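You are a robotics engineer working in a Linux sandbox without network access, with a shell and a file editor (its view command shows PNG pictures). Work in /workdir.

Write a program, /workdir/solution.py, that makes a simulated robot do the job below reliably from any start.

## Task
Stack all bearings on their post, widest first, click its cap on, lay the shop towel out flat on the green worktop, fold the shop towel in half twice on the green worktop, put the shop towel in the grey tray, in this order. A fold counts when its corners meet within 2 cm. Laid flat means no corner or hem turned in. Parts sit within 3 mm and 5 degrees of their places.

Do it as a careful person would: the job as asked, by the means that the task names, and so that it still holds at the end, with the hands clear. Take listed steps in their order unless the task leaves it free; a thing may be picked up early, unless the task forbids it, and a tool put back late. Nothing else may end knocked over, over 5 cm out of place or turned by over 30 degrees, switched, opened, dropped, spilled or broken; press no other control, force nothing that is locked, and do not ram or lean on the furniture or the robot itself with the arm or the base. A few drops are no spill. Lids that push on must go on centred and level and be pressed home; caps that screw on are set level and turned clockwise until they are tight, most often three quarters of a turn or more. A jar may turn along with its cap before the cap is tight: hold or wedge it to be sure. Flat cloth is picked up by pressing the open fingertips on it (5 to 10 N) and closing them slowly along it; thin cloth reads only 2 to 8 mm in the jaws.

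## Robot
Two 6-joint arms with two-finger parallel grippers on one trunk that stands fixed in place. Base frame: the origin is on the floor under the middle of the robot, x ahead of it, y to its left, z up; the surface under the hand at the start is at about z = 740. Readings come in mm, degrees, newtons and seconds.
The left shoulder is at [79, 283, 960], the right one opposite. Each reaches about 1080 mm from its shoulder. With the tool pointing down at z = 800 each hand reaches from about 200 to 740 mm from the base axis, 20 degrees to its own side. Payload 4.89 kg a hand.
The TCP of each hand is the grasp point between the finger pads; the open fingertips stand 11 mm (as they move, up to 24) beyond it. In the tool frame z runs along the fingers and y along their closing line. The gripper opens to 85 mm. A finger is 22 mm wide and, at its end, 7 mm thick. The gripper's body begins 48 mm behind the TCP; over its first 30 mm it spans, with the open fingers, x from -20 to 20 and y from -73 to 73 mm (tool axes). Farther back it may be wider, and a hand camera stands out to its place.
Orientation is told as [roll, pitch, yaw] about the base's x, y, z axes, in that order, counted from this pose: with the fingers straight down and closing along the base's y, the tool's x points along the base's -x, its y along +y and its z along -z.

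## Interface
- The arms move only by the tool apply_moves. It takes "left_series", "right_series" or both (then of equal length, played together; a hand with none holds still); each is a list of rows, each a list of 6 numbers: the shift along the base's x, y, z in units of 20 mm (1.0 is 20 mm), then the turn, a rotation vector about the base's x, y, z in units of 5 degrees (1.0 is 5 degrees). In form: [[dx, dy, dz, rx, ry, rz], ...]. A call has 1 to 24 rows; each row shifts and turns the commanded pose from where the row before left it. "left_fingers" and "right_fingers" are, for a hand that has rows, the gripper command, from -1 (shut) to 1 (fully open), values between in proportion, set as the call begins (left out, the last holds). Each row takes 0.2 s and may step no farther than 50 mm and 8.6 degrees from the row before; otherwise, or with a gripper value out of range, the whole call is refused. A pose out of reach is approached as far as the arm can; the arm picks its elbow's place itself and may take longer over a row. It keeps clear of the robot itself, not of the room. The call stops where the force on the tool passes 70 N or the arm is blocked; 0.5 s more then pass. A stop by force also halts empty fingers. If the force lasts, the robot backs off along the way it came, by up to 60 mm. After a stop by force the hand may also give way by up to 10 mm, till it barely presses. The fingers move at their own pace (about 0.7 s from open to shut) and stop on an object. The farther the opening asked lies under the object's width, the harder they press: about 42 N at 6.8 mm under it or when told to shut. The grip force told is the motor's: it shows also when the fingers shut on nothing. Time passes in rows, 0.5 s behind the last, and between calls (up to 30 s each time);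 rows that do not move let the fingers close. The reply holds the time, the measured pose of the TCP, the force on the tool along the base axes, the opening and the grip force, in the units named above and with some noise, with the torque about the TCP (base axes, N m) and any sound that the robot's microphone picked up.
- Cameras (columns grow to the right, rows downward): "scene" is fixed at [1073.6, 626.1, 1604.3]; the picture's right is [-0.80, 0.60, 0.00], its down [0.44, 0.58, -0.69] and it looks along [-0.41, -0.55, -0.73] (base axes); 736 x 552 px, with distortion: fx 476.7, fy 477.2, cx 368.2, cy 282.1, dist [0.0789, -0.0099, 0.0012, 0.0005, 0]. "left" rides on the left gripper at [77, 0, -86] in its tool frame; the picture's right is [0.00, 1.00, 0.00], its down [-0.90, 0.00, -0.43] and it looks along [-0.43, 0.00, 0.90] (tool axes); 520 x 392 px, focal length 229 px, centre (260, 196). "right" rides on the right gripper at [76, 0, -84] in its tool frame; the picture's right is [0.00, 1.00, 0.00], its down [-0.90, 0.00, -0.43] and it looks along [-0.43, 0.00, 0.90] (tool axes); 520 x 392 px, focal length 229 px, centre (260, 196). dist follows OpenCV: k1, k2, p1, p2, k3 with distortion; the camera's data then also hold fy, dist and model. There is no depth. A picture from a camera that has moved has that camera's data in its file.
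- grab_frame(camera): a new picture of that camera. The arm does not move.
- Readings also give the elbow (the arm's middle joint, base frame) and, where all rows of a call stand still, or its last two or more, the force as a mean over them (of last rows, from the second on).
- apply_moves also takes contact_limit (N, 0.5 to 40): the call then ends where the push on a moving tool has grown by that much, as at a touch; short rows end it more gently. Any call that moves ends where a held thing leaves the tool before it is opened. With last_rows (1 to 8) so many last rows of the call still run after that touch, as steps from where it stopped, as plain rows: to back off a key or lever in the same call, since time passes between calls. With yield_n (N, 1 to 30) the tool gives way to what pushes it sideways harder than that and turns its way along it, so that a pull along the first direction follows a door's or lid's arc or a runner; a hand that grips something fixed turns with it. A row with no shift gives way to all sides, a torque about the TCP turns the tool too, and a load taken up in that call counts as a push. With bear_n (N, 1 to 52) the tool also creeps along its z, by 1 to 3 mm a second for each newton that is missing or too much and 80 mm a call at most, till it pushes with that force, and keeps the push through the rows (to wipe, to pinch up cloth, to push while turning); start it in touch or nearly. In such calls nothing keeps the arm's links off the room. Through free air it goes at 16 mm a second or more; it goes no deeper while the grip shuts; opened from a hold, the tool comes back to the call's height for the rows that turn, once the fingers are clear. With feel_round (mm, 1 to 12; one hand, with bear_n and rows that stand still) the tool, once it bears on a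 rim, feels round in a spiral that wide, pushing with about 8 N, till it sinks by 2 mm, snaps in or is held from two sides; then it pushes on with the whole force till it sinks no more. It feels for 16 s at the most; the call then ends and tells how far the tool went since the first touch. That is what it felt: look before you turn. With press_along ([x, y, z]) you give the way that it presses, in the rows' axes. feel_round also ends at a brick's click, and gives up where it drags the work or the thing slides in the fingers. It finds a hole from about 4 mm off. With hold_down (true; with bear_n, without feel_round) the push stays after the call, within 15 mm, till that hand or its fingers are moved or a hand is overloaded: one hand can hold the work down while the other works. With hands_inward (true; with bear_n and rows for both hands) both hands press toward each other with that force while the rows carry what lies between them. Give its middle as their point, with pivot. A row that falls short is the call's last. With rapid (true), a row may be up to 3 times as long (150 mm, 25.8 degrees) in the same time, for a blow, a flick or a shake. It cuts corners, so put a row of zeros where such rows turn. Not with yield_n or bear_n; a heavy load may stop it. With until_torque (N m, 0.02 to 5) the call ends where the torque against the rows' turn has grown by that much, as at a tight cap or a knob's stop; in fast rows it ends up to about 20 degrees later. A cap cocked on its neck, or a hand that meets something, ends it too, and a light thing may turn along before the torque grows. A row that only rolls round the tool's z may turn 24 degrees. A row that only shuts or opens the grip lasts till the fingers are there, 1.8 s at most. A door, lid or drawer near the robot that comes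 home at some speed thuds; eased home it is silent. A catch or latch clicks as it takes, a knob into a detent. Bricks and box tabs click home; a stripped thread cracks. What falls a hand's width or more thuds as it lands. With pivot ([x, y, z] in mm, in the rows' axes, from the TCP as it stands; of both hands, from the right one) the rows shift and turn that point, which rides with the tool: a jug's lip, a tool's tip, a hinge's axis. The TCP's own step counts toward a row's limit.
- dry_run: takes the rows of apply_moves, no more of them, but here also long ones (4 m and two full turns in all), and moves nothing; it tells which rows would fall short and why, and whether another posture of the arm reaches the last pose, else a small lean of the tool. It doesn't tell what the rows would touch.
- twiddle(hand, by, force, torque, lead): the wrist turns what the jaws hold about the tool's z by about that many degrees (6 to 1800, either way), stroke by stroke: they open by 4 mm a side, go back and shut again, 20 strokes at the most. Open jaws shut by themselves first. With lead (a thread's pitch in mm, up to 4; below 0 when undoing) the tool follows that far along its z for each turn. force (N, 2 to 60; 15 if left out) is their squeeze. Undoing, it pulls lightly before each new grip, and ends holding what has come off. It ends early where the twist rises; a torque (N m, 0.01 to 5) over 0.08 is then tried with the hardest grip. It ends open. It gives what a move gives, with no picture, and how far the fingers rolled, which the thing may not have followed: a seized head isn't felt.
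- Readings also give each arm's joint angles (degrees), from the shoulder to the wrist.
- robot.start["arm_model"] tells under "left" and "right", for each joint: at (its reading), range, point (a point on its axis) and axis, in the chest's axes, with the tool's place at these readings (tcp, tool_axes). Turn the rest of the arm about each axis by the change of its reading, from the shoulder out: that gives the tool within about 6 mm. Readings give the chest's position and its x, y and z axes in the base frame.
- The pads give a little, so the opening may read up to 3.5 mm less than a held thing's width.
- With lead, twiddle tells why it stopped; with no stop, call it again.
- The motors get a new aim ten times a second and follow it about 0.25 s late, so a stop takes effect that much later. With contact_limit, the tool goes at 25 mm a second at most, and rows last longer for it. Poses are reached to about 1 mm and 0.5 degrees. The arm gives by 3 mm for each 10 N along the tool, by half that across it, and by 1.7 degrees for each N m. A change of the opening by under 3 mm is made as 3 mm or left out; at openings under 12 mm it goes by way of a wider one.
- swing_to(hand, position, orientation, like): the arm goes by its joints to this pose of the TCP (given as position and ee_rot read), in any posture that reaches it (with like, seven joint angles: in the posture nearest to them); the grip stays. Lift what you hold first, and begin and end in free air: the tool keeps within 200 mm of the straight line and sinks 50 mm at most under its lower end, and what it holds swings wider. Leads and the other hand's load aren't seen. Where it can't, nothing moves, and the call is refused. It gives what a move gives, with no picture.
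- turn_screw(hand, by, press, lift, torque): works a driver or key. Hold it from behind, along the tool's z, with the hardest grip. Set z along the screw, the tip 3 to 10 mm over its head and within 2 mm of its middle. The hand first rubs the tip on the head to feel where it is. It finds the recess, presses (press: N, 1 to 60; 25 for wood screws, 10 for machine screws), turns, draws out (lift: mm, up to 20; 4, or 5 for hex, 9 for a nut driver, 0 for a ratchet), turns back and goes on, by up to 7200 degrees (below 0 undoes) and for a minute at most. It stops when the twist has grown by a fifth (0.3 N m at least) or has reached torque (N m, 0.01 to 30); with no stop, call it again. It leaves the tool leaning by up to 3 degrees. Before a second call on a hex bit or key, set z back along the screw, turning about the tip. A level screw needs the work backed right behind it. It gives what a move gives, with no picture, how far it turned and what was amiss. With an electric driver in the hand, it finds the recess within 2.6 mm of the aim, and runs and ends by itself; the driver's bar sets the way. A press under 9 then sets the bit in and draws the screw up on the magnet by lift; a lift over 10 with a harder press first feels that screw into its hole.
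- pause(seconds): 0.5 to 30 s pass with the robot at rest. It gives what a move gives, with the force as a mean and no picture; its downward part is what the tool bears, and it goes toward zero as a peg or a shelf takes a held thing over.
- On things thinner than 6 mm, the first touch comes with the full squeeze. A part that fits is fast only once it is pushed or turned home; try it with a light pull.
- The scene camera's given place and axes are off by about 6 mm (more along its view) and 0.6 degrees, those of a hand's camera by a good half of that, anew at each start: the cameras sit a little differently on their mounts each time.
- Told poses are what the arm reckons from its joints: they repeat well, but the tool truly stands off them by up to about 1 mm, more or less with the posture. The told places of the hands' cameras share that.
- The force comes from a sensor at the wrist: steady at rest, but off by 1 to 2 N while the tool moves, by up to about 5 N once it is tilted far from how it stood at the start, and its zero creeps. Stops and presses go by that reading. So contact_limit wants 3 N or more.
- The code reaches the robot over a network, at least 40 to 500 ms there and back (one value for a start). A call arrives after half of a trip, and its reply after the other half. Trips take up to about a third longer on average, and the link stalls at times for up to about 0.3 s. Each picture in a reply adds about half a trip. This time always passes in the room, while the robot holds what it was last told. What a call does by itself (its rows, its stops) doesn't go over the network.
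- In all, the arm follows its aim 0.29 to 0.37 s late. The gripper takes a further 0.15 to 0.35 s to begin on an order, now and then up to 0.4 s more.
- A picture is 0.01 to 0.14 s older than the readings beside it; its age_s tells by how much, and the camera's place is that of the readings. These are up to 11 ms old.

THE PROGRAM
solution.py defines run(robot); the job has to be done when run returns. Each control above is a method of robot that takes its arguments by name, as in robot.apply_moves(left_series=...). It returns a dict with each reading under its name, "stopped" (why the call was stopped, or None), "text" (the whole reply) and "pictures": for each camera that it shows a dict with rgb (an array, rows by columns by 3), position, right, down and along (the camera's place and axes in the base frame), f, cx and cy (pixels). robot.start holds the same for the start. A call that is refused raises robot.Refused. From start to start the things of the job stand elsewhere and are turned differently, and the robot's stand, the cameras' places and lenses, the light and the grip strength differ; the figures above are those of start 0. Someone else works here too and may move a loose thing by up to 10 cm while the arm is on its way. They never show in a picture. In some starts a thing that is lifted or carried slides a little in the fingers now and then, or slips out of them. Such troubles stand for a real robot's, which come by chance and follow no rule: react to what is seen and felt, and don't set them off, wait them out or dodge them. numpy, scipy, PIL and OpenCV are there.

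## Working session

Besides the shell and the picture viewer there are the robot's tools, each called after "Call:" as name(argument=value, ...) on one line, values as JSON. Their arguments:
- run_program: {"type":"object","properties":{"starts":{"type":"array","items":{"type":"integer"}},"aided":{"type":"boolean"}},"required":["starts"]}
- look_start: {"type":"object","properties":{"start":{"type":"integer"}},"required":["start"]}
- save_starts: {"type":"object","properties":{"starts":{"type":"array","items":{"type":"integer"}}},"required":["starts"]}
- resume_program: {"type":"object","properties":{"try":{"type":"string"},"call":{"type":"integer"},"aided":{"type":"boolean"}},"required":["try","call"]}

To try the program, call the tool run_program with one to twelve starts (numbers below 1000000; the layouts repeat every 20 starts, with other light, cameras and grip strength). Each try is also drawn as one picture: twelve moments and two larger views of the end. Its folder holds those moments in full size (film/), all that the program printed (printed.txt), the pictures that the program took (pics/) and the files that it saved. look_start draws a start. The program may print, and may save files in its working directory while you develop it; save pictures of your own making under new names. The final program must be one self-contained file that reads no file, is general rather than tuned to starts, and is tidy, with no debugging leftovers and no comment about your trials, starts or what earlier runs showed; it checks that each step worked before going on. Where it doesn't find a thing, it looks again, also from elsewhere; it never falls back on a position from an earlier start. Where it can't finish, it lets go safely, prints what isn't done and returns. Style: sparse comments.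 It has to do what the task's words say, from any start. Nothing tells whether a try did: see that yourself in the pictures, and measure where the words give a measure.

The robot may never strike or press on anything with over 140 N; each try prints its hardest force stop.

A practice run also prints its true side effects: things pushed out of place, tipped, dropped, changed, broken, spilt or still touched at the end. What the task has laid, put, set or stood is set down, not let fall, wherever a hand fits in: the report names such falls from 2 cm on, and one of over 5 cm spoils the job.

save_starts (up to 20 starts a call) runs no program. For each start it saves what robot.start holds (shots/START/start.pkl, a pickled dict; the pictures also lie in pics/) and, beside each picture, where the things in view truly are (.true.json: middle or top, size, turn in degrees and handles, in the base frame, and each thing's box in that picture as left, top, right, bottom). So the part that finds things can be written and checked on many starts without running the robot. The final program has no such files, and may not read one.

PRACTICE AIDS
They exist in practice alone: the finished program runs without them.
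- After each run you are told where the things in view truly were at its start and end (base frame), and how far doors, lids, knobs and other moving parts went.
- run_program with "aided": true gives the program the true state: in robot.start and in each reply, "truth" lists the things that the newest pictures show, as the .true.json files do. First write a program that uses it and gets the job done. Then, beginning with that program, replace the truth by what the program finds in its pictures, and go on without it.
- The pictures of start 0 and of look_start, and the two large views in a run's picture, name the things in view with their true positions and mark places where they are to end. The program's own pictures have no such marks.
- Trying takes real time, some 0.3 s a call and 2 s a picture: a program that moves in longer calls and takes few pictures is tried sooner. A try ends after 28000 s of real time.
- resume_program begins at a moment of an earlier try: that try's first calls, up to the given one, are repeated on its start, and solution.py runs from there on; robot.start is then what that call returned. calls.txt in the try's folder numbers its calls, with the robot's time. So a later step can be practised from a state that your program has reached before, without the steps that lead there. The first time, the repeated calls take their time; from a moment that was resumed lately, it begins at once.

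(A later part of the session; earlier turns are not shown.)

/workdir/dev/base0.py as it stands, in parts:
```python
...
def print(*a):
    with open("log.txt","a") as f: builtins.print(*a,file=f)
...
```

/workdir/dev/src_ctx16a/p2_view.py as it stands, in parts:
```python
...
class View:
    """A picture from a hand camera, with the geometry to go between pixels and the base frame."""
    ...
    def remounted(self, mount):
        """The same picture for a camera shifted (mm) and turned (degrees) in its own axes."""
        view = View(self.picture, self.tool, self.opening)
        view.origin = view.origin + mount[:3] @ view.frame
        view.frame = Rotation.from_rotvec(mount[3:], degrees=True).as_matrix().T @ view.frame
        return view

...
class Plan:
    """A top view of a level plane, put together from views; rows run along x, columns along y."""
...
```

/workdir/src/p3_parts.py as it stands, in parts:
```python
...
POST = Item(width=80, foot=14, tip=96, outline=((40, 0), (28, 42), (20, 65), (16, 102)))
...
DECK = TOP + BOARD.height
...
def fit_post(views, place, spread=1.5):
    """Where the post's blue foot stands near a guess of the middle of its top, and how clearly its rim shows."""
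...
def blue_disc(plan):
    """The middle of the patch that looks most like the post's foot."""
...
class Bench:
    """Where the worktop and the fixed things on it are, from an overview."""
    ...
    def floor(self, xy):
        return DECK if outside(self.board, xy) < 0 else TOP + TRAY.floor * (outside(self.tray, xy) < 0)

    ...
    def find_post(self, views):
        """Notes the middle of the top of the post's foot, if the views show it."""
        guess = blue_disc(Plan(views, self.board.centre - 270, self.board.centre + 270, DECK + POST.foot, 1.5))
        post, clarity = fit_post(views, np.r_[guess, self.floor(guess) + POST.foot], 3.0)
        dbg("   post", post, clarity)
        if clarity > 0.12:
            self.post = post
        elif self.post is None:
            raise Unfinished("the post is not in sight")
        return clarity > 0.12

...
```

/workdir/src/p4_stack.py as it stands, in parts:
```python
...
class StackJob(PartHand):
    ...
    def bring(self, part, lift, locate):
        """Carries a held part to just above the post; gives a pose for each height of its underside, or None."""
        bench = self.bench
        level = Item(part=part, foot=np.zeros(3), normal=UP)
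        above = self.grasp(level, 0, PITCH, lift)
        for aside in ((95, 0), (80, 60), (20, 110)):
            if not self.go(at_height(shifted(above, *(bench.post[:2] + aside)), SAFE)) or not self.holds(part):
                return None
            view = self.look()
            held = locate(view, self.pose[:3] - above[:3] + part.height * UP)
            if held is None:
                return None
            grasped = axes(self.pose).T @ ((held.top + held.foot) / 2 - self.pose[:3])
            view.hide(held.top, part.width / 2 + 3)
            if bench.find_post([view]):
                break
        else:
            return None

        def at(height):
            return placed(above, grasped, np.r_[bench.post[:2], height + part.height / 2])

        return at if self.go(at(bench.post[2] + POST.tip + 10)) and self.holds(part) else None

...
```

Call:
run_program(starts=[132,138,139,145,128,130,131,133,135,129,142,143], aided=true)

```text
start 132: the program ran to its end; ended at 480 s after 396 calls; force stops 0; side effects: none; picture: runs/042_start132/film.png
truly, at the start (base frame, mm): white-sealed bearing middle [599.0, 308.0, 755.0], turned -46.0 degrees; black-sealed bearing middle [494.0, 134.0, 756.0], turned -11.0 degrees; blue-sealed bearing middle [504.0, 318.0, 756.0], turned -111.0 degrees; red-sealed bearing middle [580.0, 158.0, 755.0], turned -90.0 degrees; green-sealed bearing middle [363.0, 267.0, 754.0], turned 28.0 degrees; orange-sealed bearing middle [586.0, 220.0, 754.0], turned -90.0 degrees; brown-sealed bearing middle [526.0, 230.0, 753.0], turned -90.0 degrees; keeper cap middle [282.0, 240.0, 752.0], turned 91.0 degrees; shop towel middle [492.0, -133.0, 760.0], its own corners [[463.0, -139.0, 741.0],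 [420.0, -234.0, 742.0], [568.0, -192.0, 741.0], [549.0, 1.0, 742.0]], 24% lying open; green worktop top [647.0, -160.0, 740.0], turned -90.0 degrees; grey tray top [457.0, -462.0, 744.0], turned -60.0 degrees; bearing board middle [458.0, 230.0, 744.0], turned -90.0 degrees; new copper coil middle [608.0, 710.0, 759.0], turned -90.0 degrees; red scrap tray middle [728.0, 680.0, 757.0], turned -90.0 degrees; bearing post middle [373.0, 190.0, 804.0], turned -90.0 degrees
truly, at the end (base frame, mm): white-sealed bearing middle [368.0, 196.0, 769.0], turned -61.0 degrees; black-sealed bearing middle [368.0, 196.0, 783.0], turned 4.0 degrees; blue-sealed bearing middle [368.0, 195.0, 798.0], turned -96.0 degrees; red-sealed bearing middle [368.0, 196.0, 811.0], turned -91.0 degrees; green-sealed bearing middle [368.0, 195.0, 822.0], turned -16.0 degrees; orange-sealed bearing middle [368.0, 195.0, 833.0], turned -30.0 degrees; brown-sealed bearing middle [368.0, 195.0, 842.0], turned -105.0 degrees; keeper cap middle [368.0, 196.0, 856.0], turned 105.0 degrees; shop towel middle [492.0, -133.0, 760.0], its own corners [[463.0, -139.0, 741.0], [420.0, -234.0, 742.0], [568.0, -192.0, 741.0], [549.0, 1.0, 742.0]], 24% lying open; green worktop top [647.0, -160.0, 740.0], turned -90.0 degrees; grey tray top [457.0, -462.0, 744.0], turned -60.0 degrees; bearing post middle [368.0, 196.0, 804.0], turned -90.0 degrees; bearing board middle [456.0, 232.0, 744.0], turned -90.0 degrees; grey tray middle [457.0, -462.0, 757.0], turned -60.0 degrees; blue t-shirt middle [745.0, -522.0, 784.0], its own corners (two of the hem, then the upper outer ends) [[651.0, -530.0, 743.0], [755.0, -504.0, 742.0], [664.0, -648.0, 752.0], [676.0, -463.0, 741.0]], the middle of its top edge [854.0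, -554.0, 744.0], 12% lying open

start 138: the program ran to its end; ended at 1239 s after 1074 calls; force stops 0; side effects: none; picture: runs/042_start138/film.png
truly, at the start (base frame, mm): white-sealed bearing middle [566.0, 263.0, 755.0], turned 170.0 degrees; black-sealed bearing middle [464.0, 87.0, 756.0], turned -26.0 degrees; blue-sealed bearing middle [316.0, 292.0, 754.0], turned 75.0 degrees; red-sealed bearing middle [556.0, 111.0, 755.0], turned -67.0 degrees; green-sealed bearing middle [244.0, 284.0, 752.0], turned -154.0 degrees; orange-sealed bearing middle [536.0, 170.0, 754.0], turned -90.0 degrees; brown-sealed bearing middle [434.0, 174.0, 753.0], turned -69.0 degrees; keeper cap middle [377.0, 61.0, 749.0], turned 2.0 degrees; shop towel middle [496.0, -235.0, 761.0], its own corners [[473.0, -200.0, 741.0], [391.0, -275.0, 743.0], [514.0, -350.0, 750.0], [615.0, -136.0, 741.0]], 25% lying open; green worktop top [597.0, -210.0, 740.0], turned -90.0 degrees; grey tray top [400.0, -506.0, 744.0], turned -80.0 degrees; new copper coil middle [558.0, 660.0, 759.0], turned -90.0 degrees; red scrap tray middle [678.0, 630.0, 757.0], turned -90.0 degrees; bearing board middle [408.0, 180.0, 744.0], turned -90.0 degrees; wing nut middle [618.0, 797.0, 867.0], turned -90.0 degrees
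truly, at the end (base frame, mm): white-sealed bearing middle [324.0, 146.0, 769.0], turned -170.0 degrees; black-sealed bearing middle [324.0, 146.0, 783.0], turned 16.0 degrees; blue-sealed bearing middle [324.0, 146.0, 798.0], turned 165.0 degrees; red-sealed bearing middle [324.0, 146.0, 811.0], turned -80.0 degrees; green-sealed bearing middle [324.0, 146.0, 822.0], turned -164.0 degrees; orange-sealed bearing middle [324.0, 146.0, 833.0], turned -166.0 degrees; brown-sealed bearing middle [324.0, 146.0, 842.0], turned -59.0 degrees; keeper cap middle [324.0, 146.0, 856.0], turned 16.0 degrees; shop towel middle [496.0, -235.0, 761.0], its own corners [[473.0, -200.0, 741.0], [391.0, -275.0, 743.0], [514.0, -350.0, 750.0], [615.0, -136.0, 741.0]], 25% lying open; green worktop top [597.0, -210.0, 740.0], turned -90.0 degrees; grey tray top [400.0, -506.0, 744.0], turned -80.0 degrees; bearing post middle [324.0, 146.0, 804.0], turned -90.0 degrees; bearing board middle [409.0, 181.0, 744.0], turned -90.0 degrees; blue t-shirt middle [695.0, -572.0, 784.0], its own corners (two of the hem, then the upper outer ends) [[601.0, -580.0, 743.0], [705.0, -554.0, 742.0], [614.0, -698.0, 752.0], [626.0, -513.0, 741.0]], the middle of its top edge [804.0, -604.0, 744.0], 12% lying open; grey tray middle [400.0, -506.0, 757.0], turned -80.0 degrees

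start 139: the program ran to its end; ended at 483 s after 362 calls; force stops 0; side effects: none; picture: runs/042_start139/film.png
truly, at the start (base frame, mm): white-sealed bearing middle [770.0, 272.0, 754.0], turned 75.0 degrees; black-sealed bearing middle [625.0, 71.0, 756.0], turned 171.0 degrees; blue-sealed bearing middle [654.0, 268.0, 756.0], turned -57.0 degrees; red-sealed bearing middle [732.0, 143.0, 755.0], turned -52.0 degrees; green-sealed bearing middle [455.0, 270.0, 754.0], turned -76.0 degrees; orange-sealed bearing middle [597.0, 149.0, 754.0], turned -111.0 degrees; brown-sealed bearing middle [676.0, 180.0, 753.0], turned -90.0 degrees; keeper cap middle [510.0, 300.0, 752.0], turned -2.0 degrees; shop towel middle [708.0, -167.0, 761.0], its own corners [[679.0, -157.0, 741.0], [593.0, -209.0, 741.0], [754.0, -246.0, 741.0], [829.0, -64.0, 741.0]], 28% lying open; green worktop top [797.0, -210.0, 740.0], turned -90.0 degrees; grey tray top [594.0, -512.0, 744.0], turned -93.0 degrees; bearing post middle [523.0, 140.0, 804.0], turned -90.0 degrees; bearing board middle [608.0, 180.0, 744.0], turned -90.0 degrees; new copper coil middle [758.0, 660.0, 759.0], turned -90.0 degrees
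truly, at the end (base frame, mm): white-sealed bearing middle [519.0, 142.0, 769.0], turned -134.0 degrees; black-sealed bearing middle [519.0, 142.0, 783.0], turned 81.0 degrees; blue-sealed bearing middle [519.0, 143.0, 798.0], turned -43.0 degrees; red-sealed bearing middle [519.0, 142.0, 811.0], turned -50.0 degrees; green-sealed bearing middle [519.0, 142.0, 822.0], turned -104.0 degrees; orange-sealed bearing middle [519.0, 143.0, 833.0], turned -154.0 degrees; brown-sealed bearing middle [519.0, 142.0, 842.0], turned -105.0 degrees; keeper cap middle [519.0, 143.0, 856.0], turned 118.0 degrees; shop towel middle [708.0, -167.0, 761.0], its own corners [[679.0, -157.0, 741.0], [593.0, -209.0, 741.0], [754.0, -246.0, 741.0], [829.0, -64.0, 741.0]], 28% lying open; green worktop top [797.0, -210.0, 740.0], turned -90.0 degrees; grey tray top [594.0, -512.0, 744.0], turned -93.0 degrees; bearing post middle [519.0, 143.0, 804.0], turned -88.0 degrees; bearing board middle [603.0, 182.0, 744.0], turned -90.0 degrees; grey tray middle [594.0, -512.0, 757.0], turned -93.0 degrees

start 145: the program ran to its end; ended at 492 s after 445 calls; force stops 0; side effects: none; picture: runs/042_start145/film.png
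truly, at the start (base frame, mm): white-sealed bearing middle [629.0, 293.0, 753.0], turned 16.0 degrees; black-sealed bearing middle [507.0, 121.0, 755.0], turned 37.0 degrees; blue-sealed bearing middle [492.0, 292.0, 756.0], turned -90.0 degrees; red-sealed bearing middle [580.0, 158.0, 755.0], turned -90.0 degrees; green-sealed bearing middle [362.0, 321.0, 754.0], turned -95.0 degrees; orange-sealed bearing middle [586.0, 220.0, 754.0], turned -90.0 degrees; brown-sealed bearing middle [454.0, 211.0, 753.0], turned -85.0 degrees; keeper cap middle [278.0, 225.0, 752.0], turned 87.0 degrees; shop towel middle [543.0, -176.0, 759.0], its own corners [[511.0, -161.0, 741.0], [433.0, -213.0, 746.0], [586.0, -268.0, 741.0], [681.0, -70.0, 741.0]], 28% lying open; green worktop top [647.0, -160.0, 740.0], turned -90.0 degrees; grey tray top [450.0, -506.0, 744.0], turned -116.0 degrees; new copper coil middle [608.0, 710.0, 759.0], turned -90.0 degrees; red scrap tray middle [728.0, 680.0, 757.0], turned -90.0 degrees; wing nut middle [668.0, 847.0, 867.0], turned -90.0 degrees; volute cover middle [654.0, 900.0, 875.0], turned -90.0 degrees; bearing board middle [458.0, 230.0, 744.0], turned -90.0 degrees
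truly, at the end (base frame, mm): white-sealed bearing middle [369.0, 191.0, 769.0], turned 16.0 degrees; black-sealed bearing middle [369.0, 190.0, 783.0], turned -45.0 degrees; blue-sealed bearing middle [369.0, 190.0, 798.0], turned -95.0 degrees; red-sealed bearing middle [369.0, 190.0, 811.0], turned -114.0 degrees; green-sealed bearing middle [369.0, 191.0, 822.0], turned -36.0 degrees; orange-sealed bearing middle [369.0, 190.0, 833.0], turned -90.0 degrees; brown-sealed bearing middle [369.0, 190.0, 842.0], turned -100.0 degrees; keeper cap middle [369.0, 190.0, 856.0], turned 145.0 degrees; shop towel middle [543.0, -176.0, 759.0], its own corners [[511.0, -161.0, 741.0], [433.0, -213.0, 746.0], [586.0, -268.0, 741.0], [681.0, -70.0, 741.0]], 28% lying open; green worktop top [647.0, -160.0, 740.0], turned -90.0 degrees; grey tray top [450.0, -506.0, 744.0], turned -116.0 degrees; bearing post middle [369.0, 190.0, 804.0], turned -89.0 degrees; bearing board middle [455.0, 228.0, 744.0], turned -90.0 degrees; grey tray middle [450.0, -506.0, 757.0], turned -116.0 degrees; blue t-shirt middle [745.0, -522.0, 784.0], its own corners (two of the hem, then the upper outer ends) [[651.0, -530.0, 743.0], [755.0, -504.0, 742.0], [664.0, -648.0, 752.0], [676.0, -463.0, 741.0]], the middle of its top edge [854.0, -554.0, 744.0], 12% lying open

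start 128: the program ran to its end; ended at 572 s after 375 calls; force stops 0; side effects: none; picture: runs/042_start128/film.png
truly, at the start (base frame, mm): white-sealed bearing middle [669.0, 271.0, 755.0], turned -104.0 degrees; black-sealed bearing middle [594.0, 118.0, 756.0], turned -90.0 degrees; blue-sealed bearing middle [533.0, 284.0, 756.0], turned -159.0 degrees; red-sealed bearing middle [699.0, 111.0, 755.0], turned -36.0 degrees; green-sealed bearing middle [533.0, 217.0, 754.0], turned 171.0 degrees; orange-sealed bearing middle [686.0, 170.0, 754.0], turned -90.0 degrees; brown-sealed bearing middle [615.0, 187.0, 753.0], turned 148.0 degrees; keeper cap middle [452.0, 304.0, 752.0], turned 9.0 degrees; shop towel middle [601.0, -164.0, 760.0], its own corners [[575.0, -146.0, 741.0], [493.0, -213.0, 742.0], [653.0, -260.0, 742.0], [745.0, -53.0, 741.0]], 27% lying open; green worktop top [747.0, -210.0, 740.0], turned -90.0 degrees; grey tray top [556.0, -565.0, 744.0], turned -117.0 degrees; bearing board middle [558.0, 180.0, 744.0], turned -90.0 degrees; bearing post middle [473.0, 140.0, 804.0], turned -90.0 degrees
truly, at the end (base frame, mm): white-sealed bearing middle [474.0, 141.0, 769.0], turned -115.0 degrees; black-sealed bearing middle [474.0, 141.0, 783.0], turned -89.0 degrees; blue-sealed bearing middle [474.0, 141.0, 798.0], turned 109.0 degrees; red-sealed bearing middle [474.0, 141.0, 811.0], turned -77.0 degrees; green-sealed bearing middle [474.0, 141.0, 822.0], turned 169.0 degrees; orange-sealed bearing middle [474.0, 141.0, 833.0], turned -88.0 degrees; brown-sealed bearing middle [474.0, 141.0, 842.0], turned 87.0 degrees; keeper cap middle [474.0, 141.0, 856.0], turned 152.0 degrees; shop towel middle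 [601.0, -164.0, 760.0], its own corners [[575.0, -146.0, 741.0], [493.0, -213.0, 742.0], [653.0, -260.0, 742.0], [745.0, -53.0, 741.0]], 27% lying open; green worktop top [747.0, -210.0, 740.0], turned -90.0 degrees; grey tray top [556.0, -565.0, 744.0], turned -117.0 degrees; bearing post middle [474.0, 141.0, 804.0], turned -86.0 degrees; bearing board middle [558.0, 180.0, 744.0], turned -90.0 degrees; grey tray middle [556.0, -565.0, 757.0], turned -117.0 degrees

start 130: the program ran to its end; ended at 442 s after 410 calls; force stops 0; side effects: none; picture: runs/042_start130/film.png
truly, at the start (base frame, mm): white-sealed bearing middle [697.0, 238.0, 755.0], turned 26.0 degrees; black-sealed bearing middle [597.0, 81.0, 756.0], turned -13.0 degrees; blue-sealed bearing middle [584.0, 294.0, 754.0], turned 54.0 degrees; red-sealed bearing middle [680.0, 108.0, 755.0], turned -90.0 degrees; green-sealed bearing middle [503.0, 218.0, 754.0], turned 8.0 degrees; orange-sealed bearing middle [570.0, 207.0, 754.0], turned -53.0 degrees; brown-sealed bearing middle [625.0, 193.0, 753.0], turned -90.0 degrees; keeper cap middle [352.0, 224.0, 749.0], turned -150.0 degrees; shop towel middle [563.0, -153.0, 763.0], its own corners [[534.0, -164.0, 741.0], [472.0, -242.0, 741.0], [613.0, -216.0, 748.0], [647.0, -7.0, 741.0]], 22% lying open; green worktop top [747.0, -210.0, 740.0], turned -90.0 degrees; grey tray top [566.0, -519.0, 744.0], turned -96.0 degrees; new copper coil middle [708.0, 660.0, 759.0], turned -90.0 degrees; bearing board middle [558.0, 180.0, 744.0], turned -90.0 degrees; bearing post middle [473.0, 140.0, 804.0], turned -90.0 degrees; red scrap tray middle [828.0, 630.0, 757.0], turned -90.0 degrees
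truly, at the end (base frame, mm): white-sealed bearing middle [466.0, 146.0, 769.0], turned 17.0 degrees; black-sealed bearing middle [466.0, 146.0, 783.0], turned 4.0 degrees; blue-sealed bearing middle [466.0, 146.0, 798.0], turned 141.0 degrees; red-sealed bearing middle [467.0, 146.0, 811.0], turned -89.0 degrees; green-sealed bearing middle [467.0, 146.0, 822.0], turned -20.0 degrees; orange-sealed bearing middle [466.0, 146.0, 833.0], turned -44.0 degrees; brown-sealed bearing middle [466.0, 146.0, 842.0], turned -90.0 degrees; keeper cap middle [466.0, 146.0, 856.0], turned -70.0 degrees; shop towel middle [563.0, -153.0, 763.0], its own corners [[534.0, -164.0, 741.0], [472.0, -242.0, 741.0], [613.0, -216.0, 748.0], [647.0, -7.0, 741.0]], 22% lying open; green worktop top [747.0, -210.0, 740.0], turned -90.0 degrees; grey tray top [566.0, -519.0, 744.0], turned -96.0 degrees; bearing post middle [466.0, 146.0, 804.0], turned -87.0 degrees; bearing board middle [557.0, 179.0, 744.0], turned -90.0 degrees; grey tray middle [566.0, -519.0, 757.0], turned -96.0 degrees

start 131: the program ran to its end; ended at 553 s after 382 calls; force stops 0; side effects: none; picture: runs/042_start131/film.png
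truly, at the start (base frame, mm): white-sealed bearing middle [597.0, 292.0, 755.0], turned 93.0 degrees; black-sealed bearing middle [468.0, 131.0, 756.0], turned 171.0 degrees; blue-sealed bearing middle [504.0, 305.0, 756.0], turned -68.0 degrees; red-sealed bearing middle [508.0, 214.0, 755.0], turned 86.0 degrees; green-sealed bearing middle [378.0, 326.0, 754.0], turned 126.0 degrees; orange-sealed bearing middle [586.0, 220.0, 754.0], turned -90.0 degrees; brown-sealed bearing middle [446.0, 195.0, 753.0], turned -63.0 degrees; keeper cap middle [325.0, 353.0, 752.0], turned -2.0 degrees; shop towel middle [611.0, -152.0, 760.0], its own corners [[562.0, -148.0, 742.0], [504.0, -203.0, 744.0], [621.0, -238.0, 745.0], [749.0, -35.0, 741.0]], 29% lying open; green worktop top [647.0, -160.0, 740.0], turned -90.0 degrees; grey tray top [496.0, -452.0, 744.0], turned -94.0 degrees; new copper coil middle [608.0, 710.0, 759.0], turned -90.0 degrees; red scrap tray middle [728.0, 680.0, 757.0], turned -90.0 degrees; wing nut middle [668.0, 847.0, 867.0], turned -90.0 degrees; bearing board middle [458.0, 230.0, 744.0], turned -90.0 degrees; bearing post middle [373.0, 190.0, 804.0], turned -90.0 degrees
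truly, at the end (base frame, mm): white-sealed bearing middle [371.0, 195.0, 769.0], turned 80.0 degrees; black-sealed bearing middle [371.0, 194.0, 783.0], turned -170.0 degrees; blue-sealed bearing middle [371.0, 195.0, 798.0], turned -40.0 degrees; red-sealed bearing middle [371.0, 194.0, 811.0], turned 126.0 degrees; green-sealed bearing middle [370.0, 195.0, 822.0], turned 133.0 degrees; orange-sealed bearing middle [371.0, 195.0, 833.0], turned -86.0 degrees; brown-sealed bearing middle [371.0, 194.0, 842.0], turned -73.0 degrees; keeper cap middle [371.0, 195.0, 856.0], turned 75.0 degrees; shop towel middle [611.0, -152.0, 760.0], its own corners [[562.0, -148.0, 742.0], [504.0, -203.0, 744.0], [621.0, -238.0, 745.0], [749.0, -35.0, 741.0]], 29% lying open; green worktop top [647.0, -160.0, 740.0], turned -90.0 degrees; grey tray top [496.0, -452.0, 744.0], turned -94.0 degrees; bearing post middle [371.0, 195.0, 804.0], turned -86.0 degrees; bearing board middle [455.0, 231.0, 744.0], turned -90.0 degrees; grey tray middle [496.0, -452.0, 757.0], turned -94.0 degrees; blue t-shirt middle [745.0, -522.0, 784.0], its own corners (two of the hem, then the upper outer ends) [[651.0, -530.0, 743.0], [755.0, -504.0, 742.0], [664.0, -648.0, 752.0], [676.0, -463.0, 741.0]], the middle of its top edge [854.0, -554.0, 744.0], 12% lying open

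start 133: the program ran to its end; ended at 468 s after 348 calls; force stops 0; side effects: none; picture: runs/042_start133/film.png
truly, at the start (base frame, mm): white-sealed bearing middle [677.0, 221.0, 755.0], turned -135.0 degrees; black-sealed bearing middle [558.0, 124.0, 756.0], turned 2.0 degrees; blue-sealed bearing middle [499.0, 213.0, 756.0], turned 37.0 degrees; red-sealed bearing middle [663.0, 64.0, 755.0], turned 100.0 degrees; green-sealed bearing middle [403.0, 188.0, 754.0], turned 65.0 degrees; orange-sealed bearing middle [686.0, 120.0, 754.0], turned -90.0 degrees; brown-sealed bearing middle [557.0, 41.0, 753.0], turned -114.0 degrees; keeper cap middle [396.0, 246.0, 753.0], turned -129.0 degrees; shop towel middle [618.0, -234.0, 761.0], its own corners [[594.0, -222.0, 741.0], [512.0, -285.0, 743.0], [666.0, -311.0, 741.0], [765.0, -153.0, 741.0]], 25% lying open; green worktop top [747.0, -260.0, 740.0], turned -90.0 degrees; grey tray top [546.0, -629.0, 744.0], turned -84.0 degrees; new copper coil middle [708.0, 610.0, 759.0], turned -90.0 degrees; bearing board middle [558.0, 130.0, 744.0], turned -90.0 degrees; red scrap tray middle [828.0, 580.0, 757.0], turned -90.0 degrees; bearing post middle [473.0, 90.0, 804.0], turned -90.0 degrees; wing nut middle [768.0, 747.0, 867.0], turned -90.0 degrees
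truly, at the end (base frame, mm): white-sealed bearing middle [472.0, 91.0, 769.0], turned -147.0 degrees; black-sealed bearing middle [472.0, 90.0, 783.0], turned 20.0 degrees; blue-sealed bearing middle [472.0, 91.0, 798.0], turned 84.0 degrees; red-sealed bearing middle [472.0, 90.0, 811.0], turned 163.0 degrees; green-sealed bearing middle [472.0, 90.0, 822.0], turned 67.0 degrees; orange-sealed bearing middle [472.0, 91.0, 833.0], turned -73.0 degrees; brown-sealed bearing middle [472.0, 90.0, 842.0], turned -129.0 degrees; keeper cap middle [472.0, 90.0, 856.0], turned -48.0 degrees; shop towel middle [618.0, -234.0, 761.0], its own corners [[594.0, -222.0, 741.0], [512.0, -285.0, 743.0], [666.0, -311.0, 741.0], [765.0, -153.0, 741.0]], 25% lying open; green worktop top [747.0, -260.0, 740.0], turned -90.0 degrees; grey tray top [546.0, -629.0, 744.0], turned -84.0 degrees; bearing post middle [472.0, 90.0, 804.0], turned -88.0 degrees; bearing board middle [558.0, 130.0, 744.0], turned -90.0 degrees; grey tray middle [546.0, -629.0, 757.0], turned -84.0 degrees

start 135: the program ran to its end; ended at 433 s after 374 calls; force stops 0; side effects: none; picture: runs/042_start135/film.png
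truly, at the start (base frame, mm): white-sealed bearing middle [638.0, 195.0, 755.0], turned 85.0 degrees; black-sealed bearing middle [513.0, 76.0, 756.0], turned -38.0 degrees; blue-sealed bearing middle [546.0, 250.0, 752.0], turned -113.0 degrees; red-sealed bearing middle [656.0, 62.0, 755.0], turned 72.0 degrees; green-sealed bearing middle [441.0, 192.0, 754.0], turned 151.0 degrees; orange-sealed bearing middle [636.0, 120.0, 754.0], turned -90.0 degrees; brown-sealed bearing middle [576.0, 130.0, 753.0], turned -90.0 degrees; keeper cap middle [339.0, 105.0, 754.0], turned -49.0 degrees; shop towel middle [608.0, -220.0, 760.0], its own corners [[592.0, -190.0, 741.0], [500.0, -257.0, 747.0], [664.0, -311.0, 743.0], [720.0, -120.0, 741.0]], 26% lying open; green worktop top [697.0, -260.0, 740.0], turned -90.0 degrees; grey tray top [523.0, -551.0, 744.0], turned -77.0 degrees; bearing post middle [423.0, 90.0, 804.0], turned -90.0 degrees; bearing board middle [508.0, 130.0, 744.0], turned -90.0 degrees; new copper coil middle [658.0, 610.0, 759.0], turned -90.0 degrees
truly, at the end (base frame, mm): white-sealed bearing middle [416.0, 90.0, 769.0], turned 71.0 degrees; black-sealed bearing middle [416.0, 90.0, 783.0], turned 5.0 degrees; blue-sealed bearing middle [416.0, 90.0, 798.0], turned -18.0 degrees; red-sealed bearing middle [416.0, 90.0, 811.0], turned 59.0 degrees; green-sealed bearing middle [416.0, 90.0, 822.0], turned 105.0 degrees; orange-sealed bearing middle [416.0, 90.0, 833.0], turned -90.0 degrees; brown-sealed bearing middle [416.0, 90.0, 842.0], turned -30.0 degrees; keeper cap middle [416.0, 90.0, 856.0], turned -59.0 degrees; shop towel middle [608.0, -220.0, 760.0], its own corners [[592.0, -190.0, 741.0], [500.0, -257.0, 747.0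], [664.0, -311.0, 743.0], [720.0, -120.0, 741.0]], 26% lying open; green worktop top [697.0, -260.0, 740.0], turned -90.0 degrees; grey tray top [523.0, -551.0, 744.0], turned -77.0 degrees; bearing post middle [416.0, 90.0, 804.0], turned -90.0 degrees; bearing board middle [505.0, 130.0, 744.0], turned -90.0 degrees; grey tray middle [523.0, -551.0, 757.0], turned -77.0 degrees; blue t-shirt middle [795.0, -622.0, 784.0], its own corners (two of the hem, then the upper outer ends) [[701.0, -630.0, 743.0], [805.0, -604.0, 742.0], [714.0, -748.0, 752.0], [726.0, -563.0, 741.0]], the middle of its top edge [904.0, -654.0, 744.0], 12% lying open

start 129: the program ran to its end; ended at 425 s after 353 calls; force stops 0; side effects: none; picture: runs/042_start129/film.png
truly, at the start (base frame, mm): white-sealed bearing middle [576.0, 240.0, 755.0], turned -90.0 degrees; black-sealed bearing middle [462.0, 104.0, 756.0], turned 154.0 degrees; blue-sealed bearing middle [495.0, 292.0, 754.0], turned -112.0 degrees; red-sealed bearing middle [563.0, 77.0, 755.0], turned 36.0 degrees; green-sealed bearing middle [291.0, 186.0, 752.0], turned -65.0 degrees; orange-sealed bearing middle [586.0, 170.0, 754.0], turned -90.0 degrees; brown-sealed bearing middle [487.0, 189.0, 753.0], turned 47.0 degrees; keeper cap middle [622.0, 295.0, 753.0], turned 85.0 degrees; shop towel middle [564.0, -126.0, 759.0], its own corners [[536.0, -137.0, 741.0], [503.0, -233.0, 741.0], [659.0, -168.0, 757.0], [611.0, 42.0, 741.0]], 29% lying open; green worktop top [647.0, -210.0, 740.0], turned -90.0 degrees; grey tray top [474.0, -513.0, 744.0], turned -90.0 degrees; red scrap tray middle [728.0, 630.0, 757.0], turned -90.0 degrees; new copper coil middle [608.0, 660.0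, 759.0], turned -90.0 degrees; wing nut middle [668.0, 797.0, 867.0], turned -90.0 degrees; volute cover middle [654.0, 850.0, 875.0], turned -90.0 degrees; seal ring middle [668.0, 850.0, 848.0], turned -90.0 degrees
truly, at the end (base frame, mm): white-sealed bearing middle [372.0, 139.0, 769.0], turned -104.0 degrees; black-sealed bearing middle [372.0, 140.0, 783.0], turned -143.0 degrees; blue-sealed bearing middle [372.0, 140.0, 798.0], turned -17.0 degrees; red-sealed bearing middle [372.0, 140.0, 811.0], turned 36.0 degrees; green-sealed bearing middle [372.0, 140.0, 822.0], turned -65.0 degrees; orange-sealed bearing middle [372.0, 139.0, 833.0], turned -30.0 degrees; brown-sealed bearing middle [372.0, 140.0, 842.0], turned 63.0 degrees; keeper cap middle [372.0, 140.0, 856.0], turned -169.0 degrees; shop towel middle [564.0, -126.0, 759.0], its own corners [[536.0, -137.0, 741.0], [503.0, -233.0, 741.0], [659.0, -168.0, 757.0], [611.0, 42.0, 741.0]], 29% lying open; green worktop top [647.0, -210.0, 740.0], turned -90.0 degrees; grey tray top [474.0, -513.0, 744.0], turned -90.0 degrees; bearing post middle [372.0, 140.0, 804.0], turned -90.0 degrees; bearing board middle [457.0, 180.0, 744.0], turned -90.0 degrees; grey tray middle [474.0, -513.0, 757.0], turned -90.0 degrees; blue t-shirt middle [745.0, -572.0, 784.0], its own corners (two of the hem, then the upper outer ends) [[651.0, -580.0, 743.0], [755.0, -554.0, 742.0], [664.0, -698.0, 752.0], [676.0, -513.0, 741.0]], the middle of its top edge [854.0, -604.0, 744.0], 12% lying open

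start 142: the program ran to its end; ended at 435 s after 344 calls; force stops 0; side effects: none; picture: runs/042_start142/film.png
truly, at the start (base frame, mm): white-sealed bearing middle [666.0, 263.0, 755.0], turned 95.0 degrees; black-sealed bearing middle [561.0, 139.0, 756.0], turned 62.0 degrees; blue-sealed bearing middle [547.0, 315.0, 756.0], turned -107.0 degrees; red-sealed bearing middle [592.0, 227.0, 755.0], turned -4.0 degrees; green-sealed bearing middle [442.0, 344.0, 751.0], turned 29.0 degrees; orange-sealed bearing middle [511.0, 231.0, 754.0], turned 171.0 degrees; brown-sealed bearing middle [349.0, 197.0, 753.0], turned -15.0 degrees; keeper cap middle [469.0, 111.0, 749.0], turned 68.0 degrees; shop towel middle [592.0, -116.0, 762.0], its own corners [[568.0, -95.0, 741.0], [487.0, -162.0, 748.0], [619.0, -210.0, 741.0], [732.0, -49.0, 744.0]], 25% lying open; green worktop top [697.0, -160.0, 740.0], turned -90.0 degrees; grey tray top [513.0, -452.0, 744.0], turned -98.0 degrees; bearing post middle [423.0, 190.0, 804.0], turned -90.0 degrees; bearing board middle [508.0, 230.0, 744.0], turned -90.0 degrees
truly, at the end (base frame, mm): white-sealed bearing middle [424.0, 187.0, 769.0], turned 80.0 degrees; black-sealed bearing middle [424.0, 186.0, 783.0], turned 77.0 degrees; blue-sealed bearing middle [424.0, 187.0, 798.0], turned -91.0 degrees; red-sealed bearing middle [424.0, 186.0, 811.0], turned -4.0 degrees; green-sealed bearing middle [424.0, 187.0, 822.0], turned 122.0 degrees; orange-sealed bearing middle [424.0, 187.0, 833.0], turned -168.0 degrees; brown-sealed bearing middle [424.0, 187.0, 842.0], turned 90.0 degrees; keeper cap middle [424.0, 186.0, 856.0], turned 145.0 degrees; shop towel middle [592.0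, -116.0, 762.0], its own corners [[568.0, -95.0, 741.0], [487.0, -162.0, 748.0], [619.0, -210.0, 741.0], [732.0, -49.0, 744.0]], 25% lying open; green worktop top [697.0, -160.0, 740.0], turned -90.0 degrees; grey tray top [513.0, -452.0, 744.0], turned -98.0 degrees; bearing post middle [424.0, 186.0, 804.0], turned -89.0 degrees; bearing board middle [508.0, 227.0, 744.0], turned -90.0 degrees; grey tray middle [513.0, -452.0, 757.0], turned -98.0 degrees; blue t-shirt middle [795.0, -522.0, 784.0], its own corners (two of the hem, then the upper outer ends) [[701.0, -530.0, 743.0], [805.0, -504.0, 742.0], [714.0, -648.0, 752.0], [726.0, -463.0, 741.0]], the middle of its top edge [904.0, -554.0, 744.0], 12% lying open

start 143: the program ran to its end; ended at 414 s after 356 calls; force stops 0; side effects: none; picture: runs/042_start143/film.png
truly, at the start (base frame, mm): white-sealed bearing middle [422.0, 139.0, 755.0], turned -42.0 degrees; black-sealed bearing middle [586.0, 1.0, 756.0], turned -104.0 degrees; blue-sealed bearing middle [593.0, 161.0, 756.0], turned 147.0 degrees; red-sealed bearing middle [698.0, -3.0, 755.0], turned -157.0 degrees; green-sealed bearing middle [510.0, 170.0, 754.0], turned 81.0 degrees; orange-sealed bearing middle [686.0, 70.0, 754.0], turned -90.0 degrees; brown-sealed bearing middle [584.0, 91.0, 753.0], turned -154.0 degrees; keeper cap middle [731.0, 176.0, 749.0], turned -28.0 degrees; shop towel middle [639.0, -328.0, 760.0], its own corners [[608.0, -322.0, 741.0], [528.0, -388.0, 742.0], [689.0, -396.0, 744.0], [767.0, -225.0, 741.0]], 27% lying open; green worktop top [747.0, -310.0, 740.0], turned -90.0 degrees; grey tray top [555.0, -615.0, 744.0], turned -109.0 degrees; bearing post middle [473.0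, 40.0, 804.0], turned -90.0 degrees; bearing board middle [558.0, 80.0, 744.0], turned -90.0 degrees; new copper coil middle [708.0, 560.0, 759.0], turned -90.0 degrees; red scrap tray middle [828.0, 530.0, 757.0], turned -90.0 degrees
truly, at the end (base frame, mm): white-sealed bearing middle [473.0, 40.0, 769.0], turned -117.0 degrees; black-sealed bearing middle [474.0, 40.0, 783.0], turned -59.0 degrees; blue-sealed bearing middle [473.0, 40.0, 798.0], turned 134.0 degrees; red-sealed bearing middle [473.0, 40.0, 811.0], turned -162.0 degrees; green-sealed bearing middle [474.0, 40.0, 822.0], turned 76.0 degrees; orange-sealed bearing middle [474.0, 40.0, 833.0], turned -90.0 degrees; brown-sealed bearing middle [474.0, 40.0, 842.0], turned 163.0 degrees; keeper cap middle [473.0, 40.0, 856.0], turned 167.0 degrees; shop towel middle [639.0, -328.0, 760.0], its own corners [[608.0, -322.0, 741.0], [528.0, -388.0, 742.0], [689.0, -396.0, 744.0], [767.0, -225.0, 741.0]], 27% lying open; green worktop top [747.0, -310.0, 740.0], turned -90.0 degrees; grey tray top [555.0, -615.0, 744.0], turned -109.0 degrees; bearing post middle [473.0, 40.0, 804.0], turned -90.0 degrees; bearing board middle [558.0, 80.0, 744.0], turned -90.0 degrees; grey tray middle [555.0, -615.0, 757.0], turned -109.0 degrees
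```

```bash
cd /workdir; for s in runs/042_*; do t0=$(head -1 $s/log.txt); echo "== $s: $(grep '^RIGID' $s/log.txt | awk -v t=$t0 '{print $2, $3-t}') start $(echo "$t0" | cut -c7-10) looks $(ls $s/look_* | wc -l) dry $(grep -c '^   dry' $s/log.txt)"; grep -E "^(survey [a-z]|   take|   seated|   cap on|   FIT on post|   FIT cap)" $s/log.txt | awk '{ if ($1=="survey") printf " %s:", substr($2,1,3); else if ($1=="take") printf " T(%s%s)", ($2=="cap"?"cap,":""), ($NF=="None"?"None":"ok"); else if ($1=="seated") printf " S%s", $2; else if ($1=="cap") printf " capon"; else if ($2=="cap") printf " c"; else printf " P" }' | tr -d '\n'; echo; done
```

```text
== runs/042_start128: 571.4 1223.8 start 5840 looks 92 dry 0
 whi: T(ok) S2.06 P bla: bla: T(ok) S1.84 P blu: T(ok) S2.01 P red: T(ok) S2.3 P gre: T(ok) S2.84 P ora: T(ok) S2.68 P bro: T(ok) S2.44 P c T(cap,ok) c T(cap,ok) capon
== runs/042_start129: 424.6 988.7 start 5780 looks 86 dry 1
 whi: T(ok) S0.63 P bla: T(ok) S0.03 P blu: T(ok) S0.29 P red: T(ok) S1.5 P gre: T(ok) S-1.04 P ora: T(ok) S1.03 P bro: T(ok) S1.11 P c T(cap,ok) c T(cap,ok) capon
== runs/042_start130: 441.8 1020.26 start 5843 looks 99 dry 0
 whi: T(ok) S-1.07 P bla: T(ok) S-0.88 P blu: T(ok) S-0.47 P red: T(ok) S0.36 P gre: T(ok) S0.37 P ora: T(ok) S2.62 P bro: T(ok) S0.66 P c T(cap,None) c T(cap,ok) c T(cap,ok) c T(cap,ok) capon
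== runs/042_start131: 552.0 1270.49 start 5843 looks 93 dry 0
 whi: T(ok) S0.66 P bla: T(ok) S-0.42 P blu: T(ok) S0.15 P red: T(ok) red: T(ok) S0.51 P gre: T(ok) S1.29 P ora: T(ok) S1.48 P bro: T(ok) S0.52 P c T(cap,ok) c T(cap,ok) capon
== runs/042_start132: 479.9 1107.37 start 5843 looks 94 dry 5
 whi: T(ok) S1.2 P bla: T(ok) S0.66 P blu: T(ok) S0.6 P red: T(ok) S1.4 P gre: T(ok) S0.93 P ora: T(ok) S1.33 P bro: T(ok) S2.03 P c T(cap,ok) c T(cap,ok) c T(cap,ok) capon
== runs/042_start133: 467.8 995.23 start 5844 looks 86 dry 0
 whi: T(ok) S0.45 P bla: T(ok) S0.88 P blu: T(ok) S0.74 P red: T(ok) S1.2 P gre: T(ok) S0.94 P ora: T(ok) S1.11 P bro: T(ok) S1.55 P c T(cap,ok) c T(cap,ok) capon
== runs/042_start135: 432.5 1080.36 start 5781 looks 92 dry 0
 whi: T(ok) S-0.03 P bla: T(ok) S-0.15 P blu: T(ok) S-1.36 P red: T(ok) red: T(ok) S1.33 P gre: T(ok) S2.09 P ora: T(ok) S-0.42 P bro: T(ok) S-0.21 P c T(cap,ok) c T(cap,ok) capon
== runs/042_start138: 1238.5 2784.83 start 5780 looks 286 dry 7
 whi: T(ok) whi: T(ok) S-2.88 P bla: T(ok) P bla: T(ok) P bla: T(ok) P bla: T(ok) P bla: T(ok) S-0.34 P blu: T(ok) P blu: T(ok) S0.22 P red: T(ok) S0.22 P gre: T(ok) P gre: T(ok) P gre: T(ok) P gre: T(ok) S0.14 P ora: T(ok) P ora: T(ok) P ora: T(ok) S-0.09 P bro: T(ok) P bro: T(ok) P bro: T(ok) P bro: T(ok) P bro: T(ok) P bro: T(ok) S0.45 P c T(cap,ok) c T(cap,ok) c T(cap,ok) c T(cap,ok) capon
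== runs/042_start139: 482.0 1139.61 start 5778 looks 87 dry 1
 whi: T(ok) S1.97 P bla: T(ok) S1.57 P blu: T(ok) S1.66 P red: T(ok) S1.45 P gre: T(ok) S2.35 P ora: T(ok) S1.9 P bro: T(ok) S1.64 P c T(cap,ok) c T(cap,ok) capon
== runs/042_start142: 434.8 943.72 start 5780 looks 85 dry 3
 whi: T(ok) S1.77 P bla: T(ok) S1.93 P blu: T(ok) S0.58 P red: T(ok) S0.82 P gre: T(ok) S0.59 P ora: T(ok) S0.27 P bro: bro: T(ok) S0.6 P c T(cap,ok) capon
== runs/042_start143: 414.2 880.09 start 5845 looks 86 dry 8
 whi: T(ok) S0.88 P bla: T(ok) S1.03 P blu: T(ok) S0.47 P red: T(ok) S0.32 P gre: T(ok) S1.52 P ora: T(ok) S2.18 P bro: T(ok) S1.61 P c T(cap,ok) c T(cap,ok) capon
== runs/042_start145: 491.5 1153.33 start 5780 looks 107 dry 5
 whi: T(ok) S0.79 P bla: T(ok) bla: T(ok) S0.89 P blu: T(ok) S5.91 P red: T(ok) S1.04 P gre: T(ok) S0.88 P ora: T(ok) S0.95 P bro: T(ok) S0.9 P c T(cap,None) c T(cap,ok) c T(cap,ok) c T(cap,ok) capon
```

```bash
cd /workdir; awk '/^survey black/{n++} n==1' runs/042_start138/log.txt | cut -c1-250 | head -70; grep -E "   over|   post" runs/042_start138/log.txt | awk '{printf "%s %s | ", $1, ($1=="over"? $(NF-1):$NF)}' | cut -c1-2500
```

```text
survey black-sealed bearing 103.4 [('bla', array([464.,  87., 763.]), 1.09), ('blu', array([315., 294., 759.]), 0.88), ('red', array([555., 111., 760.]), 1.03), ('gre', array([242., 284., 758.]), 0.78), ('ora', array([535., 170., 758.]), 0.87), ('bro
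      mv 108.6 3 {'l': 85}  |l [477.5  86.8 913.7   0.1  32.8   0.1] F[ 1.3  0.6 -0.8] o85.1/0 
      mv 110.0 2   |l [476.8  87.  817.7  -0.2  33.   -0.2] F[ 0.4  0.3 -0.3] o85.1/0 
      mv 112.0 5   |l [464.1  87.1 822.1  -0.3  -0.1  -0. ] F[0.5 0.7 0.3] o85.1/0 
   FIT close black n20 [463.7  86.7 755.1] tilt 1 score 1.1 err [-0.3 -0.3 -0.9] ttilt 0 [1.1, 0.67, 0.52]
      mv 114.2 2   |l [464.2  86.6 914.3  -0.3  -0.1  -0. ] F[ 0.2  0.7 -0.4] o85.1/0 
      mv 115.6 3 {'l': 65}  |l [467.1  86.2 914.1   0.2  32.9 -15. ] F[ 1.9 -0.5  0.2] o65.2/0 
      mv 117.0 3   |l [467.5  85.6 805.7   0.2  33.3 -15. ] F[ 1.  -0.2 -0.5] o65.2/0 
      mv 119.4 8  {'contact_limit': 5} |l [467.7  85.8 774.   -0.1  32.9 -14.8] F[ 0.9  0.7 -1. ] o65.2/0 
   FIT down black n21 [463.9  87.  757. ] tilt 1 score 1.1 err [-0.1 -0.   1. ] ttilt 0
   take black-sealed bearing [467.6  85.7 774.1   0.   33.  -15. ] 65 short -0.13 shift [0.3 0.2]
      mv 122.0 2 {'l': 0}  |l [467.8  85.8 774.3  -0.1  32.8 -14.8] F[ 0.8  0.6 -0.7] o50.7/24 
      mv 123.4 3   |l [467.7  85.6 914.2  -0.1  32.9 -14.8] F[ 0.5 -0.1 -2.1] o50.7/25 
      mv 124.6 2   |l [421.5 142.8 913.7  -0.1  32.9  -0.3] F[ 1.5  0.2 -1.9] o50.7/24 
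   FIT held black n22 [416.4 142.7 896.5] tilt 6 score 0.99 err [-0.6 -0.3  0.5] ttilt 0 [-0.5 -0.6  0.4]
   post [168.6  49.  754. ] 0.02
      mv 126.0 1   |l [405.6 203.  914.4  -0.1  32.9   0.1] F[ 0.5 -0.1 -2. ] o50.7/24 
   FIT held black n23 [400.1 202.9 897.4] tilt 5 score 0.99 err [-0.9 -0.1  1.4] ttilt 0 [-0.9 -0.5  0.6]
   post [158.8  71.1 754. ] 0.03
      mv 127.6 2   |l [346.2 252.6 913.8   0.   32.9   0.1] F[ 1.1 -0.3 -1.8] o50.7/25 
   FIT held black n24 [341.1 252.5 896.9] tilt 5 score 0.99 err [-0.9 -0.5  0.9] ttilt 0 [-0.5 -0.5  0.7]
   post [169.6 127.3 754. ] 0.02
      mv 130.2 3   |l [486.4 226.  914.1   0.3  33.2   0.1] F[ 0.7  0.6 -2.3] o50.7/25 
      mv 131.8 3   |l [485.9 225.9 789.5  -0.2  33.1  -0.2] F[ 0.7  0.3 -0.4] o50.7/24 
      mv 134.2 11  {'contact_limit': 5} |l [486.9 225.5 774.   -0.1  33.1  -0.1] F[ 1.3  0.  -0.3] o50.7/25 stopped in row 9 (left hand): the force on the tool changed by as much as was asked; the commanded pose now li
      mv 135.6 1 {'l': 64}  |l [486.9 225.5 774.   -0.1  33.1  -0.1] F[ 1.2 -0.1 -0.5] o64.4/0 
      mv 137.9 3   |l [487.6 224.8 913.6  -0.1  33.1  -0.1] F[ 0.7 -0.2 -0.9] o64.4/0 
      mv 139.3 3 {'l': 85}  |l [334.2 143.1 913.9   0.4  32.7   0.1] F[ 1.3  1.3 -0.9] o85.1/0 
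      mv 140.3 1   |l [335.9 143.  907.7  -0.1  33.3   0. ] F[ 1.2  0.1 -0.6] o85.1/0 
      mv 141.6 1   |l [335.9 143.3 913.8  -0.2  33.2  -0.1] F[ 0.6  0.7 -0.7] o85.1/0 
      mv 142.8 2 {'l': 85}  |l [420.4 142.8 913.6   0.2  32.9   0.2] F[ 0.6 -0.3 -1.1] o85.1/0 
      mv 143.8 1   |l [420.  142.8 907.1  -0.1  33.2  -0. ] F[ 0.9 -0.8 -0.2] o85.1/0 
   post [322.2 142.8 763. ] 0.2
   FIT on post black n26 [321.8 142.7 782.1] tilt 2 score 0.58 err [-161.2  -83.3   26.1] ttilt 0 [-0.3  0.1 -1.4] [0.58, 0.58, 0.57, 0.56]
      mv 145.5 1   |l [420.2 142.8 914.6  -0.1  33.2  -0. ] F[ 0.6 -0.2 -0.9] o85.1/0 
      mv 146.6 1 {'l': 85}  |l [376.1 180.9 915.1   0.1  21.9   0.1] F[ 2.   0.9 -1.2] o85.1/0 
      mv 148.3 2 {'l': 85}  |l [507.  180.9 916.5  -0.2  21.8  -0. ] F[ 0.5  0.6 -0.2] o85.1/0 
      mv 150.0 2 {'l': 85}  |l [647.  180.2 916.4  -0.2  22.   -0.1] F[ 0.9 -0.4 -0.1] o85.1/0 
   post [321.9 142.8 763. ] 0.2
post 0.23 | post 0.21 | post 0.22 | post 0.2 | over 0.19 | post 0.2 | post 0.2 | post 0.02 | post 0.03 | post 0.02 | post 0.2 | post 0.2 | post 0.02 | post 0.03 | post 0.02 | post 0.2 | post 0.2 | post 0.02 | post 0.03 | post 0.02 | post 0.2 | post 0.2 | post 0.02 | post 0.03 | post 0.02 | post 0.19 | post 0.2 | post 0.02 | post 0.19 | over 0.17 | post 0.2 | post 0.2 | post 0.02 | post 0.03 | post 0.02 | post 0.2 | post 0.2 | post 0.02 | post 0.19 | over 0.19 | post 0.2 | post 0.19 | post 0.02 | post 0.19 | over 0.19 | post 0.19 | post 0.19 | post 0.02 | post 0.02 | post 0.03 | post 0.19 | post 0.2 | post 0.02 | post 0.03 | post 0.03 | post 0.19 | post 0.03 | post 0.02 | post 0.03 | post 0.02 | post 0.19 | post 0.04 | post 0.02 | post 0.18 | over 0.2 | post 0.19 | post 0.19 | post 0.02 | post 0.03 | post 0.03 | post 0.02 | post 0.03 | post 0.02 | post 0.02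 | post 0.02 | post 0.19 | post 0.04 | post 0.02 | post 0.18 | over 0.19 | post 0.19 | post 0.2 | post 0.02 | post 0.02 | post 0.03 | post 0.19 | post 0.2 | post 0.02 | post 0.03 | post 0.03 | post 0.19 | post 0.2 | post 0.02 | post 0.03 | post 0.02 | post 0.19 | post 0.2 | post 0.02 | post 0.03 | post 0.03 | post 0.19 | post 0.04 | post 0.02 | post 0.03 | post 0.03 | post 0.19 | post 0.04 | post 0.02 | post 0.18 | over 0.19 | post 0.19 | post 0.03 | post 0.03 | post 0.02 | post 0.03 | post 0.03 | post 0.03 | post 0.02 | post 0.03 | post 0.02 | post 0.04 | post 0.02 | post 0.17 | 
```

```bash
cd /workdir; python - <<'E'
p='src/p3_parts.py'; s=open(p).read()
s=s.replace("""        guess = blue_disc(Plan(views, self.board.centre - 270, self.board.centre + 270, DECK + POST.foot, 1.5))
        post, clarity = fit_post(views, np.r_[guess, self.floor(guess) + POST.foot], 3.0)
""","""        low = np.maximum(self.board.centre - 270, (self.front, -999))
        guesses = [blue_disc(Plan(views, low, self.board.centre + 270, DECK + POST.foot, 1.5))]
        guesses += [] if self.post is None else [self.post[:2]]
        post, clarity = max((fit_post(views, np.r_[xy, self.floor(xy) + POST.foot], 3.0) for xy in guesses), key=lambda fit: fit[1])
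""")
open(p,'w').write(s)
p='src/p4_stack.py'; s=open(p).read()
s=s.replace("""        bench = self.bench
        for _ in range(3):
            at = self.bring(part, 1.8, locate)
""","""        bench, self.felt_home = self.bench, None
        for _ in range(3):
            at = self.bring(part, 1.8, locate)
""")
open(p,'w').write(s)
E
cat > dev/t_post138.py <<'E'
exec(open('/workdir/dev/load.py').read())
import io,contextlib
run='runs/042_start138'
d,T=pickle.load(open(run+'/overview_00.pkl','rb'))
hs=[('left','right')[k%2] for k in range(len(d['views']))]
bench=Bench([View(*v).remounted(d['mount'][h]) for v,h in zip(d['views'],hs)])
L=open(run+'/log.txt').read()
for n in re.findall(r'FIT held \w+\S* +n(\d+)',L)[:12]:
    d,T=pickle.load(open(f'{run}/look_{int(n):02d}.pkl','rb')); v=View(*d['views'][0]).remounted(d['mount']['left'])
    bench.post=np.array([500,0,763.]); bench.find_post([v]); print(T['bearing post']['centre'])
E
python dev/t_post138.py; grep -B3 -A3 "shift None" runs/042_start130/log.txt runs/042_start145/log.txt | cut -c1-200 | grep -v " mv "; grep -E "left the tool" runs/042_*/log.txt | cut -c1-200 | head -20
```

```text
   post [322.9 140.8 763. ] 0.23
   post [322.3 139.9 763. ] 0.2
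[323.0, 140.0, 804.0]
   post [204.3  99.  754. ] 0.02
[323.0, 140.0, 804.0]
   post [322.3 142.8 763. ] 0.19
[323.0, 143.0, 804.0]
   post [321.8 142.3 763. ] 0.19
[323.0, 143.0, 804.0]
   post [323.7 144.5 763. ] 0.2
[323.0, 143.0, 804.0]
   post [322.3 142.7 763. ] 0.19
[323.0, 143.0, 804.0]
   post [322.2 142.1 763. ] 0.19
[323.0, 143.0, 804.0]
   post [323.8 144.1 763. ] 0.2
[323.0, 143.0, 804.0]
   post [322.4 143.  763. ] 0.19
[323.0, 143.0, 804.0]
   post [321.9 142.6 763. ] 0.19
[323.0, 143.0, 804.0]
   post [323.7 144.2 763. ] 0.19
[323.0, 143.0, 804.0]
   post [322.5 142.8 763. ] 0.19
[323.0, 143.0, 804.0]
runs/042_start130/log.txt:   take cap [352.4 224.4 770.    0.    0.   -0.1] 39 short -0.2 shift None
--
runs/042_start145/log.txt:   take cap [278.  222.9 773.    0.    0.   -1.8] 39 short -0.28 shift None
runs/042_start131/log.txt:      mv 223.5 3   |l [513.2 214.4 913.9   0.   32.3 -14.8] F[ 0.8 -1.3 -3.3] o0.0/21 stopped in row 3 (left hand): the held thing left the tool; the commanded pose is now th
runs/042_start135/log.txt:      mv 191.6 3   |l [658.3  62.6 913.6   0.4  32.7   0.4] F[-0.6  1.9 -0.3] o0.0/19 stopped in row 3 (left hand): the held thing left the tool; the commanded pose is now th
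runs/042_start138/log.txt:      mv 35.8 3   |l [568.3 263.1 913.3  -0.2  32.8  15.1] F[ 0.6  0.8 -0.4] o0.0/0 stopped in row 3 (left hand): the held thing left the tool; the commanded pose is now the 
runs/042_start145/log.txt:      mv 77.9 3   |l [503.9 118.  913.1  -0.6  14.1  90.1] F[ 0.  -0.4 -0.1] o37.2/1 stopped in row 3 (left hand): the held thing left the tool; the commanded pose is now the
```

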